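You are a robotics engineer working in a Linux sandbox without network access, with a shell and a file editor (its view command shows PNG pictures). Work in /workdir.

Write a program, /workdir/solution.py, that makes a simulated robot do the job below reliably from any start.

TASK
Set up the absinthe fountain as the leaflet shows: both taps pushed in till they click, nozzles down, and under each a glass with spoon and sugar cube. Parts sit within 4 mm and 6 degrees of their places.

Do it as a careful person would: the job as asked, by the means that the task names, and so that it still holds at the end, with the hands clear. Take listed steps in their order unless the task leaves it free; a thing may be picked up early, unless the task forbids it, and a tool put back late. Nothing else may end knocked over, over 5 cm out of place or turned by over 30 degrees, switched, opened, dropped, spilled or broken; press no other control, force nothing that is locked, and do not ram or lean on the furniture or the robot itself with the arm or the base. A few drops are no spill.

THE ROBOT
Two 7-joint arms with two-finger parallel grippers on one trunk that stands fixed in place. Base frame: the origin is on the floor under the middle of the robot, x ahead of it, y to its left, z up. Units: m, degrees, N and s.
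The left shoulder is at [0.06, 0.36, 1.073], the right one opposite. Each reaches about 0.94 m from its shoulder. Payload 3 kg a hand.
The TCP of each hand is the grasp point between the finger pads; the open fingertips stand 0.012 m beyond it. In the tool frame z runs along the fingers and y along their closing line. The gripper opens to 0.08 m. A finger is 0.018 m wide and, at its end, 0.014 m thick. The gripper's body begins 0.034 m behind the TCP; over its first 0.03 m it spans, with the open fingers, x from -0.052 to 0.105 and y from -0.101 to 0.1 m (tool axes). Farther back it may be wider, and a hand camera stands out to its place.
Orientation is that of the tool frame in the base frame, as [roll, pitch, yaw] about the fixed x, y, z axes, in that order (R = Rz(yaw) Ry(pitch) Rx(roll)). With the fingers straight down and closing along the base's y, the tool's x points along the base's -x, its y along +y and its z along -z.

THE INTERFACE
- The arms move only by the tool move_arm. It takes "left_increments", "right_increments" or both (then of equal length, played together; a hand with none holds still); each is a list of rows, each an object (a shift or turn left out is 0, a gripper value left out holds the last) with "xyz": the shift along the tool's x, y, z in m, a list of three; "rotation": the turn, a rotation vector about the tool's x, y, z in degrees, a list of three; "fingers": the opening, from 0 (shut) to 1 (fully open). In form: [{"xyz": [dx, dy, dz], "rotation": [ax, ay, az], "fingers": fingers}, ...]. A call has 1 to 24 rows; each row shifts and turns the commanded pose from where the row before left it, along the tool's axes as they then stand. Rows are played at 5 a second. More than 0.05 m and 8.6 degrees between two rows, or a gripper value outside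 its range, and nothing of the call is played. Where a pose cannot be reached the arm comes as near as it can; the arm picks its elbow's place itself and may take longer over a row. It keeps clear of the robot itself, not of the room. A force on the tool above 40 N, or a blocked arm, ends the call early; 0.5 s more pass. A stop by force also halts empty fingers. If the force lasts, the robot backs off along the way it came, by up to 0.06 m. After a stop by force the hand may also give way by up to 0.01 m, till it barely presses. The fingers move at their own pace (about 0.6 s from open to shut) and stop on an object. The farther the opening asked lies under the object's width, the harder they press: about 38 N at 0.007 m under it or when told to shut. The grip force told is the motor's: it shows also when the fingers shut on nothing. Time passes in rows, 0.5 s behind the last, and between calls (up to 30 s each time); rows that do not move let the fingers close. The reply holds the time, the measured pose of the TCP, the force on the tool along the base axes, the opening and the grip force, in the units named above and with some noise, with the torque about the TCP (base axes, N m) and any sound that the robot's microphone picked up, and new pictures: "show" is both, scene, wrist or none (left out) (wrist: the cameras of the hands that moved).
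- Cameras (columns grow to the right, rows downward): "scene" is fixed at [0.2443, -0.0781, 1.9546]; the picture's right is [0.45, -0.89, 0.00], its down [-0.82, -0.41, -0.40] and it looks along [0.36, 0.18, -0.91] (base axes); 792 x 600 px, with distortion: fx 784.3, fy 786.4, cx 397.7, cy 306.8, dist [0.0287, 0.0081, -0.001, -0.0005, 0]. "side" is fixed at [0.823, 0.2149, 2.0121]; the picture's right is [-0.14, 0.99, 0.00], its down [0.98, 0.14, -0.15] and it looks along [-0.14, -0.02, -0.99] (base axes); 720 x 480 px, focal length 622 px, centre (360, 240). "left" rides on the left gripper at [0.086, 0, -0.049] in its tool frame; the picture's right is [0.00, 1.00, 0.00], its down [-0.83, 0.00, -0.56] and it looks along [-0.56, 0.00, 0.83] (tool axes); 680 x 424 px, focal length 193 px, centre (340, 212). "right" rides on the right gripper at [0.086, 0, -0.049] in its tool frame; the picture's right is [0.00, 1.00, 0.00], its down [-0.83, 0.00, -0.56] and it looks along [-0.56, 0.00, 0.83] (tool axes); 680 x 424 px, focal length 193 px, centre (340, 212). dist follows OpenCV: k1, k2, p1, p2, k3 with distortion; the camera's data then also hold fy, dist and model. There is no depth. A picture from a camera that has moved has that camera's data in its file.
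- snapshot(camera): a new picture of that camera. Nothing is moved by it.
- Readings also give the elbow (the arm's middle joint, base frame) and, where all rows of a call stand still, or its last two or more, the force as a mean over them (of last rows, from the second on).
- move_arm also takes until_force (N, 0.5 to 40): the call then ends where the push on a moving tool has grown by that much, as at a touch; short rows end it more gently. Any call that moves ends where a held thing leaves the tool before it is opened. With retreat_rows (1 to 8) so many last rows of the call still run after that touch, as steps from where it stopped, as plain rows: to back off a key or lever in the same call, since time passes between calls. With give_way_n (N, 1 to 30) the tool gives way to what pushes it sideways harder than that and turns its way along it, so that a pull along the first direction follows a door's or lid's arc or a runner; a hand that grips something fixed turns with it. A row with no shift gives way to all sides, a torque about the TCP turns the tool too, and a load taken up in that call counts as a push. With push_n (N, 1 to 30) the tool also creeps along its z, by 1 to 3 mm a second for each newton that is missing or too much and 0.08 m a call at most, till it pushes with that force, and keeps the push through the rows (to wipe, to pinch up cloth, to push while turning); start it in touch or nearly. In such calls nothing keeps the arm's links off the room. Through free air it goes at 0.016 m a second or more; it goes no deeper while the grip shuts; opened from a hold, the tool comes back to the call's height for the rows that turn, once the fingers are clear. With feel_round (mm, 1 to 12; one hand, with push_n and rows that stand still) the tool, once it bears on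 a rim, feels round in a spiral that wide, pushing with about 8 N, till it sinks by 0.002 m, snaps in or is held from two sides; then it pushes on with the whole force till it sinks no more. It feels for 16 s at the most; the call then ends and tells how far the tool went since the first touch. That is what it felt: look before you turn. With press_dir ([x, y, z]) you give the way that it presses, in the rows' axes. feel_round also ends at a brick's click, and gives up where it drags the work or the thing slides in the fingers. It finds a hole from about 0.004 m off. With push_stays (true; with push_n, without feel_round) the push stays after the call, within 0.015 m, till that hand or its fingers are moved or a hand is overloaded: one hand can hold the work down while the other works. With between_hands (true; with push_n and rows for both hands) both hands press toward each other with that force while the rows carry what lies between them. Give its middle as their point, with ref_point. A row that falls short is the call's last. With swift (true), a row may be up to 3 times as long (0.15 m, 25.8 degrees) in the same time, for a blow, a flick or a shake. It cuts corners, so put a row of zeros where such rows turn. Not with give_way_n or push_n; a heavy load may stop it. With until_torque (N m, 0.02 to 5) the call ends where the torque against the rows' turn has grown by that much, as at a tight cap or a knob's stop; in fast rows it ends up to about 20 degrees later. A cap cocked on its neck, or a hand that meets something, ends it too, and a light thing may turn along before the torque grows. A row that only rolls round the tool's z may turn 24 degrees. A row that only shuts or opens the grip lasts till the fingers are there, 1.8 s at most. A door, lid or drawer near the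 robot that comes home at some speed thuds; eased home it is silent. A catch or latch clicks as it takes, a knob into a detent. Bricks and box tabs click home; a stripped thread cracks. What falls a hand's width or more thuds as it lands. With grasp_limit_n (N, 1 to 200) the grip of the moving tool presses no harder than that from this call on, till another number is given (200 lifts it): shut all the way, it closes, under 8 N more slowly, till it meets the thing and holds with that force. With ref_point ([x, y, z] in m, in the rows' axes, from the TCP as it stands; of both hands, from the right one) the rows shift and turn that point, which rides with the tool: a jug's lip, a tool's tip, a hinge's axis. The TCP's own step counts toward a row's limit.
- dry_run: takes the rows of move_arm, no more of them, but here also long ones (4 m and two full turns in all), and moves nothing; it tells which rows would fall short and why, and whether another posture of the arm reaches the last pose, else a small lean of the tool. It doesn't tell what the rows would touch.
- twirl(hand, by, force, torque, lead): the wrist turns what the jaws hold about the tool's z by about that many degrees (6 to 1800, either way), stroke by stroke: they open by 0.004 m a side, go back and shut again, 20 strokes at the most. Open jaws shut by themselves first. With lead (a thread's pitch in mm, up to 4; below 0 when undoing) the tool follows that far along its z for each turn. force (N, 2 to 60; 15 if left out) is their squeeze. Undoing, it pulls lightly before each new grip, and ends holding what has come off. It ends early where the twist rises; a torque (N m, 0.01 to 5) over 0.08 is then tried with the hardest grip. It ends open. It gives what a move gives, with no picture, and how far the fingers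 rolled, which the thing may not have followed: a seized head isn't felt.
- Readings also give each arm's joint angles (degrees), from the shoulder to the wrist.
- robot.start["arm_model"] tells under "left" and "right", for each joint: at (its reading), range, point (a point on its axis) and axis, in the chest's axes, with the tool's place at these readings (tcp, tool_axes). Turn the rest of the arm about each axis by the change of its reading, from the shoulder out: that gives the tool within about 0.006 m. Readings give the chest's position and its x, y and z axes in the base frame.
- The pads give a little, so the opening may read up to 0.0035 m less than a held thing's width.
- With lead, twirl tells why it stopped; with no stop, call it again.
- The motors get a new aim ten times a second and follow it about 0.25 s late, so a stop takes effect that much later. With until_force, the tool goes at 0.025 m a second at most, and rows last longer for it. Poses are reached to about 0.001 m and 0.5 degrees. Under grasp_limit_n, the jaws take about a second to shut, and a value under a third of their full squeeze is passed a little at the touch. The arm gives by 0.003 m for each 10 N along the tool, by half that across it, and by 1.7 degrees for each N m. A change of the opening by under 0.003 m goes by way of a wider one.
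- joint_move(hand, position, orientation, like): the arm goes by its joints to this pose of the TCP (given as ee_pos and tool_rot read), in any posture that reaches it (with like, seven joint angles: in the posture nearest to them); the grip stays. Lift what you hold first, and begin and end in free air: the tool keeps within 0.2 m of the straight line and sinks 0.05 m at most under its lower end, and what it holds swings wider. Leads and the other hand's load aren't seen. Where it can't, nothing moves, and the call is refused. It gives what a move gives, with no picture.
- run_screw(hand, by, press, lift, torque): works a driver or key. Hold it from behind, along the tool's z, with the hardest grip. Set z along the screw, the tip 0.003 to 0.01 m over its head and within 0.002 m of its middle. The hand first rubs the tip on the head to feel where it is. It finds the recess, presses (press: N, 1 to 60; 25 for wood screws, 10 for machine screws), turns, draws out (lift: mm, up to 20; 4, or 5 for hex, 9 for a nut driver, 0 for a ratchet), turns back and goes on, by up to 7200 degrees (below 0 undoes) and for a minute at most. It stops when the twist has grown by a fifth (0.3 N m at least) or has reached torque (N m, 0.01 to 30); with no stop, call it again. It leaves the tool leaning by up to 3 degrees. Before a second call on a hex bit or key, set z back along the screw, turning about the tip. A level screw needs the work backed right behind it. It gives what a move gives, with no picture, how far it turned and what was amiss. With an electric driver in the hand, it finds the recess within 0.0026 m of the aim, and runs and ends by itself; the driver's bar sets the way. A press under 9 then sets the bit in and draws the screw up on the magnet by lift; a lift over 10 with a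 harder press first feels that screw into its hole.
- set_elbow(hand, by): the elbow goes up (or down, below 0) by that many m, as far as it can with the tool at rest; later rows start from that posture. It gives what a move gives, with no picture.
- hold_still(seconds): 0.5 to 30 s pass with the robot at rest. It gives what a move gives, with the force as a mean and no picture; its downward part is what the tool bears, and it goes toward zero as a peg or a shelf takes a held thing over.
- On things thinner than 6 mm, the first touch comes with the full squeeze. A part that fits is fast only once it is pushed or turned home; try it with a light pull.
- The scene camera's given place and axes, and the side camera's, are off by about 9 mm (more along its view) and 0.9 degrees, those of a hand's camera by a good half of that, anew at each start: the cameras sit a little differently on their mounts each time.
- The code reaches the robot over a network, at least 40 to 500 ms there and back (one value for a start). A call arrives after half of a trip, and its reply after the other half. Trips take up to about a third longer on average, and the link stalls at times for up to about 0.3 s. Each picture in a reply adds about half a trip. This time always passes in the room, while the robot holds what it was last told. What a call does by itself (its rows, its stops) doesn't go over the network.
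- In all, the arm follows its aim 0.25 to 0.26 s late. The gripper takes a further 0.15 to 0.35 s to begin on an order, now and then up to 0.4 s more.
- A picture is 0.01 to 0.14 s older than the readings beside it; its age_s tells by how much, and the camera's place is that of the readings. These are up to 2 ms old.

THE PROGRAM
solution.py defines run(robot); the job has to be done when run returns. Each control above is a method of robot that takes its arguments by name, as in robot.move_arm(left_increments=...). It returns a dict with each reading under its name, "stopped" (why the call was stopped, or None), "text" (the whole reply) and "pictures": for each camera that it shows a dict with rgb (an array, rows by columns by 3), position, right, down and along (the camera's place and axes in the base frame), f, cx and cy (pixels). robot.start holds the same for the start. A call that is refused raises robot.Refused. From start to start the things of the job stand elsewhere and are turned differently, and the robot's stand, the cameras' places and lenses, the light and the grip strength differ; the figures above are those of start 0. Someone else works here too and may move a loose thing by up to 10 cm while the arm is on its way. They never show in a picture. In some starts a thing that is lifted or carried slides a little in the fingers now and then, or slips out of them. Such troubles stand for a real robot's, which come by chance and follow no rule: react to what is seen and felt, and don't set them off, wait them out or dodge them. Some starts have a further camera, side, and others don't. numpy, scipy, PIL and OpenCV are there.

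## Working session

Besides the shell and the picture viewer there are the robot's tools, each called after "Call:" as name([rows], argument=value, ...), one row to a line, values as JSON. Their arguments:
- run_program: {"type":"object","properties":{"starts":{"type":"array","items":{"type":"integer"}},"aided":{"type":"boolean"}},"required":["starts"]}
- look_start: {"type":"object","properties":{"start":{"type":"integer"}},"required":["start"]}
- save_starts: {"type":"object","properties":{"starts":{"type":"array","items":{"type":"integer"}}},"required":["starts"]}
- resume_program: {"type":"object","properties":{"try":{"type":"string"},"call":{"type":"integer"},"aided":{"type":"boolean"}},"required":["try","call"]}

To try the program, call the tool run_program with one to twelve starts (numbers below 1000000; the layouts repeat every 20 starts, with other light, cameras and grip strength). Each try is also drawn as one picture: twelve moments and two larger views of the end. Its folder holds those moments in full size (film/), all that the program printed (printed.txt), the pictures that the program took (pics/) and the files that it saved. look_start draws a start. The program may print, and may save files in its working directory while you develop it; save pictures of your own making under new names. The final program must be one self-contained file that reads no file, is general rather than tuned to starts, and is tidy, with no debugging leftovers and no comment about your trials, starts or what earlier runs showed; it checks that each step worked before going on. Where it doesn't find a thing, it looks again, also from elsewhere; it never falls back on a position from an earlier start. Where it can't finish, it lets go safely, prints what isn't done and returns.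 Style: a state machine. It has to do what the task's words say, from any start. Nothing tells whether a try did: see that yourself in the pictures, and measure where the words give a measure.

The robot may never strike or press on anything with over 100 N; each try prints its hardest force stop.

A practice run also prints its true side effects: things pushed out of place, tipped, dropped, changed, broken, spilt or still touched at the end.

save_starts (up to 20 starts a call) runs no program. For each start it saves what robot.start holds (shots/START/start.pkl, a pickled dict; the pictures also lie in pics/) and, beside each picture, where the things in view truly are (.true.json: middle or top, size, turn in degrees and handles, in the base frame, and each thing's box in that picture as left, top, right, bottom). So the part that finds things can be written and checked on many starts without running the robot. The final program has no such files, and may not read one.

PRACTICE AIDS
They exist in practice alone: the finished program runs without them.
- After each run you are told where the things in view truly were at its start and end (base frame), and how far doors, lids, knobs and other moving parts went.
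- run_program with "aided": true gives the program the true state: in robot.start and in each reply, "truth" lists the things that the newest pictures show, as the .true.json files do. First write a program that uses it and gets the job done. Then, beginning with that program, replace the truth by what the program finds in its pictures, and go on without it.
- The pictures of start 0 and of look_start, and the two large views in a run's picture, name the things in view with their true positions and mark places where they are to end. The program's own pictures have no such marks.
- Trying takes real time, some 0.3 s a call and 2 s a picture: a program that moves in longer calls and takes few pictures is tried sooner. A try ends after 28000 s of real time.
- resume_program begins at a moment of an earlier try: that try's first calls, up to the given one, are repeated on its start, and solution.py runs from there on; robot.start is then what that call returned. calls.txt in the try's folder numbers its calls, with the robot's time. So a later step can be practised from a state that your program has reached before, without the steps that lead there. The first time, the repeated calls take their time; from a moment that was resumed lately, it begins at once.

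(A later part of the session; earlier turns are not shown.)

```bash
cd /workdir; cat src/h_job.py
```

```text
# ---------------------------------------------------------------- the job

SURVEY = {
    "left": [((0.55, 0.30, 1.05), 0, 0), ((0.62, 0.33, 1.00), -40, 15), ((0.66, 0.12, 0.98), -20, -10),
             ((0.72, 0.15, 1.00), 80, 0), ((0.76, 0.22, 0.98), 0, 25), ((0.80, 0.34, 1.00), 30, 0),
             ((0.66, 0.36, 1.00), 55, 10)],
    "right": [((0.55, -0.20, 1.05), 0, 0), ((0.62, -0.25, 1.00), 40, 15), ((0.68, 0.00, 0.98), 20, -10),
              ((0.72, -0.05, 1.00), -80, 0), ((0.76, -0.08, 0.98), 0, 25), ((0.82, -0.20, 0.98), -20, 0),
              ((0.66, -0.26, 0.96), -30, 0)]}
PARK = {"left": tool_pose((0.42, 0.33, 1.08)), "right": tool_pose((0.42, -0.35, 1.08))}
INVENTORY = [BASE, TAP_BLOCK, DISH, GLOBE, STEM, BASKET, GLASS, GLASS, TAP, TAP, SPOON, SPOON, SPOON_REST, LID, CUBE, CUBE]
FIXTURES = (TAP_BLOCK, DISH, SPOON_REST)
SQUEEZE = {GLASS: 20, CUBE: 20}                            # N; the others take the full grip
SEATING_FORCE = {BASE: 12, SPOON: 2, CUBE: 2}              # N; 4 for the others
CLICK_FORCE = 7
TOPS = {GLASS: (16,), LID: (17, 26), TAP: (16, 26), SPOON: (18, 26, 115), CUBE: (17, 26, 117)}    # mm; where they may land
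BLOCKED_AT = {STEM: 8, GLOBE: 7, BASKET: 8, LID: 4}        # mm short of its place at which a part has not gone in
FEELERS = [(0, 0), (0, 1), (1, 0), (-1, 0), (0, -1), (1, 1), (-1, 1), (-1, -1), (1, -1), (0, 2), (2, 0), (-2, 0), (0, -2)]
MOST_SETBACKS, MOST_MOVES, MOST_INSPECTIONS = 14, 45, 3

State = Enum("State", "SURVEY FIND PLAN_NEXT APPROACH LOOK SEARCH GRIP CARRY AIM SEAT PUSH_HOME RELEASE CHECK "
                      "TRUE_UP RECOVER INSPECT FINISH DONE")


def misfit(part, frame):
    """How far a part is from a pose, as a share of what is allowed. A tap's place is set by its click."""
    distance, angle = gap(part.frame, frame)
    return max(distance / ((7 if part.kind is TAP else 4) * MM), angle / (5 if part.kind is TAP else 6))


class Job:
    """The state machine. Each state is the method of its name, which gives the next state."""

    def __init__(self, robot):
        readings = dict(robot.start)
        self.hands = {name: Hand(robot, name, readings) for name in HANDS}
        self.steps, self.parts, self.views = leaflet_steps(), [], []
        self.rest, self.room, self.planner = {}, None, None
        self.plan, self.trail, self.sought, self.vouched = None, [], [], None
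        self.surveys = self.moves = self.setbacks = self.inspections = 0

    def run(self):
        state = State.SURVEY
        while state is not State.DONE:
            try:
                state = getattr(self, state.name.lower())()
            except (Setback, self.hands["left"].robot.Refused) as setback:
                print(f"Setback in {state.name}: {setback}.")
                self.setbacks += 1
                if state is State.FINISH:
                    state = State.DONE
                else:
                    state = State.RECOVER if self.plan and self.setbacks <= MOST_SETBACKS else State.FINISH
        undone = [step.name for step in self.steps if not step.part]
        print(f"Not done: {', '.join(undone)}." if undone else "The fountain is set up.")

    # ------------------------------------------------------------ helpers

    @property
    def hand(self):
        return self.hands[self.plan.hand]

    def others(self, part):
        return [other for other in self.parts if other is not part]

    def obstacles(self, hand):
        other, = (other for other in self.hands.values() if other is not hand)
        return Obstacles(self.room, self.others(hand.load), other.balls())

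    def travel(self, hand, posture):
        """Take an empty hand to a posture, with the other one out of the way."""
        for other in self.hands.values():
            if other is not hand:
                self.park(other)
        self.go(hand, posture)

    def go(self, hand, posture):
        path = hand.arm.joint_path(hand.joints, posture, hand_balls(hand.width), self.obstacles(hand))
        if path is None:
            raise Setback(f"no free way for the {hand.name} arm")
        for joints in path:
            hand.take_posture(joints)

    def park(self, hand):
        if gap(hand.tool, PARK[hand.name])[0] > 0.04:
            self.go(hand, self.rest[hand.name])

    def look_at(self, point, count):
        """Pictures of a point from several sides."""
        views = []
        for name, posture in viewpoints(self.planner, point, count):
            self.travel(self.hands[name], posture)
            views.append(self.hands[name].look())
        return views

    def look_round(self, part, count):
        """A picture from where the hand is, and some from those poses nearby that show most of a part."""
        hand, start = self.hand, self.hand.tool
        views = [hand.look()]
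        for tool in vantages(hand, views[0], part, self.obstacles(hand))[:count]:
            hand.move(tool, stride=0.012)
            views.append(hand.look())
            hand.move(start, stride=0.012)
        return views

    def measure(self, part, views, shift, turn):
        """Correct the pose of a part by the views; tells whether they show it there."""
        freedom = level_moves(part.kind, part.frame, shift, turn)
        if part.kind is TAP and part.position[2] > self.room.table + 0.1:
            freedom[2, 3:] = 12 * part.frame[:3, 0]         # in its socket it can only roll
        frame, match = fit(part.kind, part.frame, views, self.others(part), freedom)
        if match > part.kind.plausible:
            part.frame = frame
        return match > part.kind.plausible

    def verify(self, part, frame, views, limit):
        """The misfit of a part at a pose, after a second look if it seems over the limit; None if it is not there."""
        if self.measure(part, views, 4, 6) and misfit(part, frame) < limit:
            return misfit(part, frame)
        part.frame = frame
        return misfit(part, frame) if self.measure(part, views + self.look_at(part.position, 3), 7, 12) else None

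    def relocate(self, part, views, low, high):
        """Look for a part anywhere between two corners; the base takes along what stands on it."""
        load = [other for other in self.parts if other is part or part.placed and other.placed]
        rest = [other for other in self.parts if other not in load and other not in self.sought]
        found = best_part(part.kind, views, rest, self.room.table, low, high, fallen=True, tops=TOPS.get(part.kind, ()))
        if found:
            change = found.frame @ inverse(part.frame)
            for other in load:
                other.frame = change @ other.frame
        return bool(found)

    def reopen(self, part):
        """Count the step of a part, and all that rest on it, as not done; gives their parts."""
        freed = []
        for step in self.steps:
            if step.part and (step.part is part or step.host and not step.host.part):
                freed.append(step.part)
                step.part.placed, step.part = False, None
        return freed

    def take_hold(self, tool):
        """Shut the fingers at about the tool pose of the planned grasp."""
        hand, part = self.hand, self.plan.part
        hand.set_fingers(0, grasp_limit_n=SQUEEZE.get(part.kind, 200))
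        self.check_grip()
        missed = inverse(hand.tool) @ tool
        tilt = Rotation.from_matrix(missed[:3, :3]).as_rotvec(degrees=True)[1]
        hand.load, hand.held = part, pose(missed[:3, 3] * (1, 0, 1), (0, tilt, 0)) @ inverse(self.plan.grasp.frame)

    def holds(self):
        width = self.plan.grasp.width
        return max(width - 5 * MM, 2 * MM) < self.hand.width < width + 3 * MM

    def check_grip(self):
        if not self.holds():
            raise Setback(f"the {self.plan.part.kind.name} is not in the fingers")

    def follow_slide(self, views):
        """Take into account how the held part has slid since it was gripped. A cube hardly shows between the fingers."""
        self.check_grip()
        if self.plan.part.kind is not CUBE and not self.plan.grasp.swings:
            self.hand.held = held_pose(self.views[0], views)

    def aimed(self, shift=(0, 0, 0)):
        """The tool's pose at which the held part is at its target, shifted."""
        return self.hand.bearing(shifted(self.plan.target, shift))

    def lower(self, tool):
        """Lower the held part until it bears; gives how far the tool stays above a pose."""
        hand, kind = self.hand, self.plan.part.kind
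        hand.feel(raised(tool, -5 * MM), SEATING_FORCE.get(kind, 4), MM if kind in (SPOON, CUBE) else 1.5 * MM)
        return hand.tool[2, 3] - tool[2, 3]

    def press(self, tool):
        """Push the held tap along its axis to a little beyond a pose; tells whether it clicked."""
        self.hand.sounds.clear()
        self.hand.feel(shifted(tool, 9 * MM * self.plan.target[:3, 0]), CLICK_FORCE, MM)
        self.check_grip()
        return any("snap" in sound or "click" in sound for sound in self.hand.sounds)

    def let_go(self):
        hand = self.hand
        hand.load = None
        hand.set_fingers(self.plan.grasp.release)
        hand.move(*way_out(hand.tool)[1:], stride=0.01)

    def put_back(self):
        """Carry the held part back along its way, and set it down where it came from."""
        hand, origin, hover, path = self.hand, self.plan.origin, self.plan.lifted, dense(self.trail)
        nearest = int(np.argmin(np.linalg.norm(path[:, :3, 3] - (hand.tool @ hand.held)[:3, 3], axis=1)))
        back = [frame for frame in path[:nearest + 1][::-1] if gap(frame, origin)[0] > gap(hover, origin)[0]]
        hand.move(*map(hand.bearing, back + [hover]), stride=0.018)
        self.follow_slide([hand.look()])
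        hand.settle(hand.bearing(hover))
        self.lower(hand.bearing(origin))
        self.plan.part.frame = origin
        self.let_go()

    # ------------------------------------------------------------ states

    def survey(self):
        """Take pictures all over the table, calibrate the cameras by them and measure the room."""
        for name in reversed(HANDS):
            self.hands[name].move(PARK[name], stride=0.04)
            self.rest.setdefault(name, self.hands[name].joints)
        shift = np.array([-0.02, 0.025 * (-1) ** self.surveys, 0.01]) * min(self.surveys, 1)
        for name, hand in self.hands.items():
            for position, azimuth, lean in SURVEY[name]:
                hand.move(tool_pose(position + shift, azimuth, lean), stride=0.04)
                self.views.append(hand.look())
            hand.take_posture(self.rest[name])
        self.surveys += 1
        self.views = self.views[-20:]
        corrections, cloud = calibrate(self.views)
        for name, hand in self.hands.items():
            hand.correction = corrections[name]
        self.room = measure_room(self.views, cloud)
        return State.FIND

    def find(self):
        self.parts, missing = [], []
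        for kind in INVENTORY:
            part = best_part(kind, self.views, self.parts, self.room.table, *self.room.corners())
            if part:
                self.parts.append(part)
            elif kind not in FIXTURES or self.surveys == 1:
                missing.append(kind.name)
        if missing:
            print(f"Not found: {', '.join(missing)}.")
            return State.SURVEY if self.surveys < 3 else State.FINISH
        self.views = []
        self.planner = Planner({name: hand.arm for name, hand in self.hands.items()},
                               {name: hand.balls() for name, hand in self.hands.items()},
                               self.room, self.parts, self.steps)
        return State.PLAN_NEXT

    def plan_next(self):
        if self.sought:
            return State.SEARCH
        first, base = self.steps[0], self.planner.base
        if not self.steps[1].part:
            base.placed = self.planner.base_stands_well()
            first.part = base if base.placed else None
        if not self.planner.due():
            return State.INSPECT
        self.moves += 1
        plan = self.planner.next_move() if self.moves <= MOST_MOVES else None
        if not plan:
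            print(f"No way found to set the {self.planner.due()[0].name}.")
            return State.FINISH
        self.plan = plan
        return State.APPROACH

    def approach(self):
        self.hand.set_fingers(self.plan.grasp.opening)
        self.travel(self.hand, self.plan.posture)
        self.hand.settle(raised(self.plan.grasp.tool(self.plan.part), LOOK_HEIGHT), MM)
        return State.LOOK

    def look(self):
        part = self.plan.part
        if self.measure(part, self.look_round(part, 1), 5, 10):
            return State.GRIP
        print(f"The {part.kind.name} is no longer where it was.")
        self.sought.append(part)
        return State.SEARCH

    def search(self):
        """Look for a part round where it was, and then all over the table."""
        part, (low, high) = self.sought[0], self.room.corners()
        point = np.r_[part.position[:2], self.room.table]
        views = self.look_at(point, 3)
        near = [other for other in self.parts if (other.kind is BASE or not other.placed) and other not in self.sought
                and np.linalg.norm(other.position[:2] - point[:2]) < 0.15]
        for other in [other for other in near if not self.measure(other, views, 3, 4)]:
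            self.relocate(other, views, other.position[:2] - 0.13, other.position[:2] + 0.13)
        found = False
        if part.placed and part.kind is not BASE:
            found = self.measure(part, self.look_at(part.position, 3), 5, 8)
            self.sought += [] if found else self.reopen(part)[1:]
        if not found and not self.relocate(part, views, point[:2] - 0.15, point[:2] + 0.15):
            for y, x in itertools.product(np.linspace(low[1] + 0.12, high[1] - 0.15, 5), (low[0] + 0.1, high[0] - 0.12)):
                views += self.look_at(np.array([x, y, self.room.table]), 1)
            if not self.relocate(part, views, low, high):
                print(f"The {part.kind.name} was not found again.")
                return State.FINISH
        self.vouched = self.sought.pop(0)
        return State.PLAN_NEXT

    def grip(self):
        hand, plan = self.hand, self.plan
        tool = plan.grasp.tool(plan.part)
        hand.settle(raised(tool, LOOK_HEIGHT - 0.015), MM)
        deepest = raised(tool, -plan.grasp.probe)
        if not hand.feel(deepest, 4, 0.005):
            hand.settle(deepest)
        elif gap(hand.tool, tool)[0] < (7 if plan.makeshift else 4) * MM:
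            hand.move(raised(hand.tool, (0.3 if plan.makeshift else 0.7) * MM))
        else:
            raise Setback(f"the fingers met something on the way to the {plan.part.kind.name}")
        self.take_hold(tool)
        plan.origin, plan.lifted = plan.grasp.start(plan.part), plan.grasp.lifted(plan.part)
        self.trail, self.views = [plan.origin], [hand.look()]
        return State.CARRY

    def carry(self):
        hand, plan = self.hand, self.plan
        self.trail += [plan.lifted, *plan.route, shifted(plan.target, plan.goal.hover)]
        hand.move(hand.bearing(self.trail[1]), stride=0.008)
        self.check_grip()
        hand.move(*map(hand.bearing, self.trail[2:]), stride=0.008 if plan.part.kind is BASE else 0.018)
        self.check_grip()
        return State.AIM

    def aim(self):
        """Measure what is to bear the part, and how the part sits in the fingers."""
        plan, step = self.plan, self.plan.goal.step
        if not step or not step.host:
            self.follow_slide([self.hand.look()])
            return State.SEAT
        host, known = step.host.part, step.host.part.frame
        views = self.look_round(host, 2 if step.kind is TAP else 1)
        self.follow_slide(views)
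        if not self.measure(host, views, 3, 3 * (host.kind is not STEM)) and host is not self.vouched:
            self.sought.append(host)
            raise Setback(f"the {step.host.name} is not seen where it was")
        if step.loose and gap(known, host.frame)[0] < 3 * MM:
            host.frame = known
        plan.goal = step.goal(self.planner.base.frame)
        return State.PUSH_HOME if step.kind is TAP else State.SEAT

    def seat(self):
        """Lower the part into its place; where it does not go in, feel round for the way."""
        hand, plan = self.hand, self.plan
        limit = BLOCKED_AT.get(plan.part.kind, 8) * MM if plan.goal.step or plan.part.kind is TAP else np.inf
        for x, y in FEELERS:
            shift = np.array([x, y, 0]) * 1.6 * MM
            hand.settle(self.aimed(plan.goal.hover + shift))
            short = self.lower(self.aimed(shift))
            self.check_grip()
            if short < limit:
                return State.RELEASE
            hand.move(raised(hand.tool, 8 * MM), stride=0.004)
            self.follow_slide([hand.look()])
        raise Setback(f"the {plan.part.kind.name} did not go in")

    def push_home(self):
        """Push the tap in until it clicks; where it sticks, try again a little to one side."""
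        hand, axes = self.hand, self.plan.target[:3, :3]
        for y, z in FEELERS:
            shift = axes @ (0, y, z) * 2 * MM
            before = shift - 0.014 * axes[:, 0]
            hand.settle(self.aimed(before), 0.2 * MM)
            if self.press(self.aimed(shift)):
                return State.RELEASE
            hand.move(self.aimed(before), stride=0.002)
            self.follow_slide([hand.look()])
        raise Setback("the tap did not click")

    def release(self):
        self.plan.part.frame = self.plan.goal.frame if self.plan.goal.step else self.plan.target
        self.let_go()
        self.plan.posture = self.hand.joints
        return State.CHECK

    def check(self):
        """See that the part has come to rest in its place; the first tries are judged more strictly."""
        part, step = self.plan.part, self.plan.goal.step
        limit = min(0.75 + 0.1 * step.tries, 1) if step and step.host else np.inf
        off = self.verify(part, part.frame, self.look_round(part, 1), limit)
        if off is None:
            print(f"The {part.kind.name} is not seen where it was put.")
            self.sought.append(part)
        elif off >= limit:
            print(f"The {step.name} does not sit true.")
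            step.tries += 1
            if part.kind is TAP:
                return State.TRUE_UP if step.tries < 5 else State.FINISH
        elif step:
            step.part, part.placed = part, True
        return State.PLAN_NEXT

    def true_up(self):
        """Grip a tap that sits askew in its socket, turn it upright and press it home."""
        hand, part = self.hand, self.plan.part
        tool = self.plan.grasp.tool(part)
        self.travel(hand, self.plan.posture)
        hand.move(*way_out(tool)[::-1], stride=0.008)
        hand.settle(tool)
        self.take_hold(tool)
        tool = hand.bearing(upright(part.position, yaw_of(part.frame)))
        hand.move(tool, stride=0.005)
        self.press(tool)
        return State.RELEASE

    def recover(self):
        """Set down what the hand still holds, or draw it back from what it has lost."""
        hand, plan = self.hand, self.plan
        self.planner.failed.append((plan.hand, plan.grasp))
        hand.call("hold_still", seconds=1)
        if hand.load and hand.width > max(plan.grasp.width - 5 * MM, 2 * MM):
            self.put_back()
        elif hand.load or plan.part.distance(hand.tool[None, :3, 3])[0] < 0.02:
            lost, hand.load = hand.load, None
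            hand.set_fingers(hand.width + 0.012 if lost else plan.grasp.opening)
            point = (hand.tool @ hand.held)[:3, 3]
            hand.move(raised(hand.tool @ pose((0, 0, -0.02)), 0.03), stride=0.01)
            if lost and np.linalg.norm(point[:2] - plan.target[:2, 3]) < 0.015:
                return State.RELEASE
            if lost:
                lost.frame = upright((*point[:2], self.room.table))
                self.sought.append(lost)
        return State.PLAN_NEXT

    def inspect(self):
        """Look the fountain over from both sides; what is no longer in its place is done again."""
        self.inspections += 1
        views = [view for step in self.steps if step.kind is CUBE for view in self.look_at(raised(step.part.frame, 0.03)[:3, 3], 2)]
        for step in self.steps:
            part = step.part
            if step.kind not in (GLASS, SPOON, CUBE, TAP):
                continue
            off = self.verify(part, step.goal(self.planner.base.frame).frame if step.loose else part.frame, views, 1)
            if off is None or off >= 1:
                print(f"The {step.name} is no longer in its place.")
                freed = self.reopen(part)
                self.sought += freed if off is None else []
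                return State.PLAN_NEXT if self.inspections < MOST_INSPECTIONS else State.FINISH
        return State.FINISH

    def finish(self):
        for hand in self.hands.values():
            if hand.load:
                self.put_back()
            if self.planner:
                self.park(hand)
        return State.DONE


def run(robot):
    Job(robot).run()
```

```bash
cd /workdir; cat dev/spy.py dev/plantest.py dev/slipbench.py dev/slipsets.txt; cat /tmp/tr.sh
```

```text
# ---- development spy
import pickle,time,traceback,sys
np.set_printoptions(precision=1,suppress=True,linewidth=200)
KIND={'fountain base':BASE,'fountain stem':STEM,'fountain globe':GLOBE,'ice basket':BASKET,'fountain lid':LID,'absinthe glass':GLASS,'absinthe spoon':SPOON,'sugar cube':CUBE,'fountain tap':TAP,'tap block':TAP_BLOCK,'spoon rest':SPOON_REST,'sugar dish':DISH}
def from_truth(t):
    k=KIND[t['name']];c=np.array(t['centre'],float);yaw=t['yaw']
    if k is SPOON: return Part(k,upright([c[0],c[1],t['foot_top_z'][0]],yaw+180)@pose((.028,0,0)))
    if k is TAP: return Part(k,upright([c[0],c[1],t['foot_top_z'][0]+.030],yaw+90)@pose((-.018,0,0)))
    return Part(k,upright([c[0],c[1],t['foot_top_z'][0]],yaw))
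def desc(p):
    t=p.grasp.tool(p.part);u=p.target@p.grasp.frame
    az=lambda t:np.degrees(np.arctan2(-t[1,0],-t[0,0]))
    n=p.goal.step.name if p.goal.step else '~'+p.part.kind.name
    return f"{n}@{p.part.position[0]:.2f},{p.part.position[1]:.2f}>{p.target[0,3]:.2f},{p.target[1,3]:.2f}:{p.hand[0].upper()}{180-tilt_of(t):.0f}({az(t):.0f}>{az(u):.0f}){p.cost:.1f}"
T0=time.time();LOG=open('log.pkls','wb');SPY={'state':'','job':None,'truth':[],'calls':0};TR=open('trace.txt','w')
def note(*a): print(*a,file=TR,flush=True)
def err(kind,frame):
    T=[t for t in SPY['truth'] if KIND.get(t['name']) is kind and 'size' in t]
    if not T: return ''
    t=min(T,key=lambda t:np.linalg.norm(from_truth(t).position-frame[:3,3]));q=from_truth(t)
    a=wrap(yaw_of(frame)-yaw_of(q.frame),kind.period) if kind.period else 0
    return f"err{(frame[:3,3]-q.position)*1e3} yaw{a:.1f} tilt{t['tilt']}"
_call=Hand.call
def call(self,control,**a):
    try: r=_call(self,control,**a)
    except self.robot.Refused as e: note('     REFUSED',control,e,self.joints,a.get('like'));raise
    SPY['calls']+=1
    if r.get('truth') and r.get('pictures'): SPY['truth']=r['truth']
    odd=[l for l in r['text'].split('\n') if l.startswith('heard')]
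    if r['stopped'] or odd: note('     stop' if r['stopped'] else '     ',SPY['calls'],str(r['stopped'])[11:].replace('the force on the tool changed by as much as was asked','asked')[:60 if 'as was asked' not in str(r['stopped']) else 28],odd,self.reading('force'))
    return r
Hand.call=call
_look=Hand.look
def look(self):
    v=_look(self);J=SPY['job']
    pickle.dump(dict(state=SPY['state'],move=J.moves,call=SPY['calls'],hand=self.name,png=cv2.imencode('.png',v.rgb)[1].tobytes(),f=v.focal,centre=v.centre,tool=v.tool,opening=v.opening,
      correction=self.correction,load=v.load and (v.load.kind.name,v.load.frame),truth=SPY['truth'],parts=[(p.kind.name,p.frame,p.placed) for p in J.parts if p is not self.load],
      part=J.plan and (J.plan.part.kind.name,J.plan.part.frame),step=J.plan and J.plan.goal.step and J.plan.goal.step.name),LOG);LOG.flush()
    if v.load: note('     held',v.load.kind.name,'w%.1f'%(v.opening*1e3),err(v.load.kind,v.load.frame))
    return v
Hand.look=look
_measure=Job.measure
def measure(self,part,views,shift,turn):
    global fit
    before=part.frame;keep=fit;M=[]
    def fit(*a,**k):
        r=keep(*a,**k);M.append(r[1]);return r
    try: ok=_measure(self,part,views,shift,turn)
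    finally: fit=keep
    note('     measure',part.kind.name,len(views),'m%.2f'%M[-1],'d',(part.position-before[:3,3])*1e3,'%.1f'%wrap(yaw_of(part.frame)-yaw_of(before)),err(part.kind,part.frame))
    return ok
Job.measure=measure
_lower=Job.lower
def lower(self,tool):
    r=_lower(self,tool);note('     lower %.1f'%(r*1e3));return r
Job.lower=lower
_press=Job.press
def press(self,tool):
    r=_press(self,tool);note('     press',r,(inverse(self.plan.target)@self.hand.tool@self.hand.held)[:3,3]*1e3);return r
Job.press=press
_slide=Job.follow_slide
def slide(self,views):
    b=self.hand.held;_slide(self,views);d=gap(b,self.hand.held)
    if d[0]>1e-5: note('     slide %.1f mm %.1f deg'%(d[0]*1e3,d[1]),err(self.plan.part.kind,self.hand.tool@self.hand.held))
Job.follow_slide=slide
def spy(name):
    f=getattr(Job,name)
    def g(self):
        SPY['state']=name;SPY['job']=self;t=time.process_time();c=SPY['calls']
        if name in('search','recover','finish','inspect','survey','push_home','true_up'): note('  ',name,c)
        try: r=f(self)
        except Setback as e: note('   SETBACK',name,e);raise
        if name=='plan_next' and r is State.APPROACH: note(self.moves,desc(self.plan),'call',c,'t%.0f'%self.hand.readings['t'],'cpu%.0f'%(time.process_time()-t))
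        if name=='find': note('found',len(self.parts),'cpu%.0f'%(time.process_time()-t),'table %.4f'%self.room.table);pickle.dump(vars(self.room),open('room.pkl','wb'))
        return r
    setattr(Job,name,g)
for s in State:
    if s is not State.DONE: spy(s.name.lower())
_run=run
def run(robot):
    try: _run(robot)
    except Exception: traceback.print_exc(file=sys.stdout);note(traceback.format_exc())
    finally: LOG.close();note('cpu',time.process_time(),'calls',SPY['calls'],'wall',time.time()-T0,'MB',__import__('resource').getrusage(0).ru_maxrss//1024,'t',SPY['job'].hands['left'].readings['t'])
import time
exec(open('/workdir/dev/dv.py').read())
def desc(p):
    t=p.grasp.tool(p.part);u=p.target@p.grasp.frame
    az=lambda t:np.degrees(np.arctan2(-t[1,0],-t[0,0]))
    n=p.goal.step.name.replace('left ','l').replace('right ','r')[:4] if p.goal.step else '~'+p.part.kind.name[:3]
    at='' if p.goal.step and p.part.kind is not BASE else '@%.2f,%.2f'%tuple(p.target[:2,3])
    return f"{n}{at}:{p.hand[0].upper()}{180-tilt_of(t):.0f}({az(t):.0f}>{az(u):.0f}){p.cost:.1f}"+('SW' if p.grasp.swings else 'TW' if abs(yaw_of(p.grasp.change))>1 else '')+('MK' if p.makeshift else '')
PJ={'left':[19,-35,-13,150,-9,64,12],'right':[-19,-35,13,150,9,64,-12]}
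def simulate(st,P):
    arms=arms_of(start_of(st));room=Room(**pickle.load(open(f'/workdir/dev/room{st}.pkl','rb'))) if os.path.exists(f'/workdir/dev/room{st}.pkl') else room_of(st)
    parked={h:arms[h].all_balls(np.array([PJ[h]],float),hand_balls(.08))[0] for h in HANDS}
    S=leaflet_steps();pl=Planner(arms,parked,room,P,S);out=[];t=time.time()
    out.append('[%.0f]'%(pl.spare_reach(pl.base.frame[None])[0]*1e3))
    if pl.base_stands_well(): S[0].part=pl.base;pl.base.placed=True
    while pl.due() and len(out)<25:
        p=pl.next_move()
        if not p:
            s=pl.due()[0];out.append(s.name.upper()+'!!');part=pl.loose(s.kind)[0];g=s.goal(pl.base.frame)
        else: out.append(desc(p));part=p.part;g=p.goal
        part.frame=g.frame
        if g.step: g.step.part=part;part.placed=True
    print(st,' '.join(out),'t%.0f'%(time.time()-t),flush=True)
if __name__=='__main__':
  for st in map(int,sys.argv[1:]): simulate(st,truth_parts(st))

# ---- recovery bench: open the fingers on the way
import os
SETS=eval(open('/workdir/dev/slipsets.txt').read())
for IDX in range(99):
    try: os.mkdir(f'/tmp/slipidx/{IDX}');break
    except FileExistsError: pass
DROPS=list(SETS[IDX%len(SETS)]);RNG=np.random.default_rng(IDX+int(time.time()));print('bench',DROPS)
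_carry=Job.carry
def carry_(self):
    hand,plan=self.hand,self.plan
    if plan.part.kind.name not in DROPS or not plan.goal.step: return _carry(self)
    DROPS.remove(plan.part.kind.name)
    self.trail += [plan.lifted, *plan.route, shifted(plan.target, plan.goal.hover)]
    hand.move(hand.bearing(self.trail[1]), stride=0.008)
    path=dense(self.trail[1:],.018);n=max(1,int(len(path)*RNG.uniform(.1,.9)))
    hand.move(*map(hand.bearing,path[:n+1]),stride=0.018)
    note('   DROP',plan.part.kind.name,n,len(path),(hand.tool@hand.held)[:3,3]*1e3,'call',SPY['calls'])
    hand.set_fingers(hand.width+.012);hand.set_fingers(0)
    raise Setback('bench drop')
Job.carry=carry_
[('stem','spoon'),('globe','tap'),('basket','cube','tap'),('lid','glass'),('glass','spoon'),('spoon','tap'),('glass','cube'),('stem','basket','lid')]
#!/bin/bash
# tr.sh run from-regex to-regex
awk -v a="$2" -v b="$3" '$0~a{f=1} f&&b!=""&&$0~b{exit} f' /workdir/runs/$1/trace.txt | sed -e 's/^     / /; s/(left hand): //; s/(right hand): //; s/asked;[^[]*/ask /; s/  */ /g; s/\[ /[/g; s/ tilt0//; s/ yaw-\?0\.0//' | cut -c1-150
```

```bash
cd /workdir; export OMP_NUM_THREADS=1 OPENBLAS_NUM_THREADS=1; cat dev/dv.py | head -30; (timeout 550 python dev/plantest.py 11 15 17 > /tmp/p1.txt 2>&1 &) ; timeout 550 python dev/plantest.py 18 19 10 > /tmp/p2.txt 2>&1; sleep 5; cat /tmp/p1.txt /tmp/p2.txt
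```

```text
import sys,pickle,os
sys.path.insert(0,'/workdir');sys.path.insert(0,'/workdir/dev')
import glob
exec(''.join(open(f).read() for f in sorted(glob.glob('/workdir/src/*.py'))))
np.set_printoptions(precision=2,suppress=True,linewidth=200)
KIND={'fountain base':BASE,'fountain stem':STEM,'fountain globe':GLOBE,'ice basket':BASKET,'fountain lid':LID,'absinthe glass':GLASS,'absinthe spoon':SPOON,'sugar cube':CUBE,'fountain tap':TAP,'tap block':TAP_BLOCK,'spoon rest':SPOON_REST,'sugar dish':DISH}
def from_truth(t):
    k=KIND[t['name']];c=np.array(t['centre'],float);yaw=t['yaw']
    if k is SPOON: return Part(k,upright([c[0],c[1],t['foot_top_z'][0]],yaw+180)@pose((.028,0,0)))
    if k is TAP: return Part(k,upright([c[0],c[1],t['foot_top_z'][0]+.030],yaw+90)@pose((-.018,0,0)))
    return Part(k,upright([c[0],c[1],t['foot_top_z'][0]],yaw))
def truth_parts(start):
    import truthlib
    return [from_truth(t) for t in truthlib.things(start) if t['name'] in KIND]
def corr(e): return pose(np.array(e[:3])*MM,e[3:])
def draw(view,parts,others=None,box=None,sc=3,focus=None):
    """overlay; picture turned upright"""
    pts=[]
    for p in parts:
        P,_,w=p.kind.outline(carry(inverse(p.frame),view.eye));P=carry(p.frame,P)
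        uv,ins=view.project(P);ins&=~view.hidden(P,[o for o in (others or parts) if o is not p]);pts.append(uv[ins])
    if box is None:
        a=np.vstack(pts if focus is None else [pts[focus]])
        if len(a)==0: return np.zeros((10,10,3),np.uint8)
        box=np.r_[np.maximum(a.min(0)-10,0),np.minimum(a.max(0)+10,[680,424])].astype(int)
    if sc<0: sc=-sc/max(box[2]-box[0],box[3]-box[1])
    im=cv2.resize(view.rgb[box[1]:box[3],box[0]:box[2],::-1].copy(),None,fx=sc,fy=sc,interpolation=cv2.INTER_CUBIC)
    im=(255*(im/255.)**.75).astype(np.uint8)
    for uv in np.vstack(pts):
        q=((uv-box[:2]+.5)*sc-.5)*16;cv2.circle(im,(int(q[0]),int(q[1])),10,(255,0,255),-1,cv2.LINE_AA,4)
11 [-41] base@0.77,0.19:L0(-76>-96)1.1 stem:L0(-47>-6)2.4 glob:L0(-52>-66)1.8 bask:L0(74>69)2.2 lid:L0(74>69)2.2 rgla:R36(61>54)2.8 lgla:L36(-56>-66)3.1 lspo:L20(-26>-6)4.0 rspo:L10(-26>-6)3.1 rcub:R48(-128>-96)3.2 lcub:L24(-88>-96)4.9 ltap:L24(4>-96)2.7 rtap:R36(4>84)3.2 t38
15 [-11] base@0.80,0.27:L0(90>84)1.0 stem:L0(-79>-6)2.5 glob:L0(-54>9)2.1 bask:L0(49>54)2.3 lid:L24(79>69)2.6 lgla:L36(-58>-66)3.0 rgla:R48(15>24)3.4 lspo:L10(13>-6)4.1 rspo:L10(13>-6)3.5 rcub:L24(26>84)5.9TW ~cub@0.58,0.13:R48(170>174)5.7TW lcub:L36(-6>-96)4.7 rtap:L24(18>84)2.8 ltap:L24(18>-96)3.1 t39
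17 [48] stem:L36(26>-3)2.4 glob:L12(-116>-48)2.5 bask:L12(-15>-18)2.6 lid:L12(-39>-33)2.0 rgla:R36(71>72)1.6 ~gla@0.58,-0.05:R12(3>-3)1.8 lgla:L36(-63>-63)2.6 lspo:L10(3>-3)4.0 rspo:L10(3>-3)3.0 rcub:R24(71>87)3.3 lcub:L24(-26>-93)7.3TW rtap:R24(9>87)2.9 ltap:L24(9>-93)3.0 t41
18 [-73] base@0.78,0.12:L0(90>-90)2.9 stem:L0(-124>180)1.9 glob:L12(42>-45)2.6 bask:L12(-50>-45)2.2 lid:L12(76>45)2.9 rgla:R48(33>45)3.2 lgla:L48(-43>-45)4.4 lspo:L10(3>-0)4.0 rspo:L10(3>-0)3.7 rcub:R48(-119>-90)3.6 ~cub@0.55,0.13:R12(8>-0)3.0 lcub:L48(90>90)3.4 ltap:L30(-24>-90)2.7 rtap:R30(-24>90)3.4 t39
19 [50] ~cub@0.58,-0.02:R0(135>92)1.9 stem:L0(78>2)2.1 glob:L0(-153>-148)1.8 bask:L12(7>2)2.4 lid:L12(61>32)2.5 rgla:R36(60>62)1.8 ~gla@0.61,0.13:R0(6>2)1.9 lgla:L36(-58>-58)1.8 lspo:L10(-6>2)4.0 rspo:L10(-6>2)3.6 rcub:R48(-136>-88)3.4 lcub:L24(2>-88)4.8 rtap:R24(25>92)2.7 ltap:L18(25>-88)3.0 t58
10 [-11] base@0.79,0.22:L0(-86>-96)1.1 stem:L0(72>-6)3.1 glob:L0(-11>-21)1.6 bask:L0(-73>-66)2.2 lid:L12(-36>-36)2.0 rgla:L36(33>54)1.8 lgla:L48(-51>-51)3.5 lspo:L10(2>-6)4.1 rspo:L0(2>-6)3.3 lcub:L36(-31>-96)4.2 rcub:R48(-121>-96)4.2 ltap:L24(-16>-96)2.7 rtap:L18(-16>84)3.1 t38
```

```bash
cd /workdir; python - <<'E'
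p='src/h_job.py';s=open(p).read()
s=s.replace("            freedom[2, 3:] = 12 * part.frame[:3, 0]         # in its socket it can only roll\n","            freedom[2] = np.r_[0, 0, 0, 12 * part.frame[:3, 0]]         # in its socket it can only roll\n")
open(p,'w').write(s)
E
cat src/*.py dev/spy.py > solution.py; python -c "import ast;ast.parse(open('solution.py').read())"
```

```text
(no output)
```

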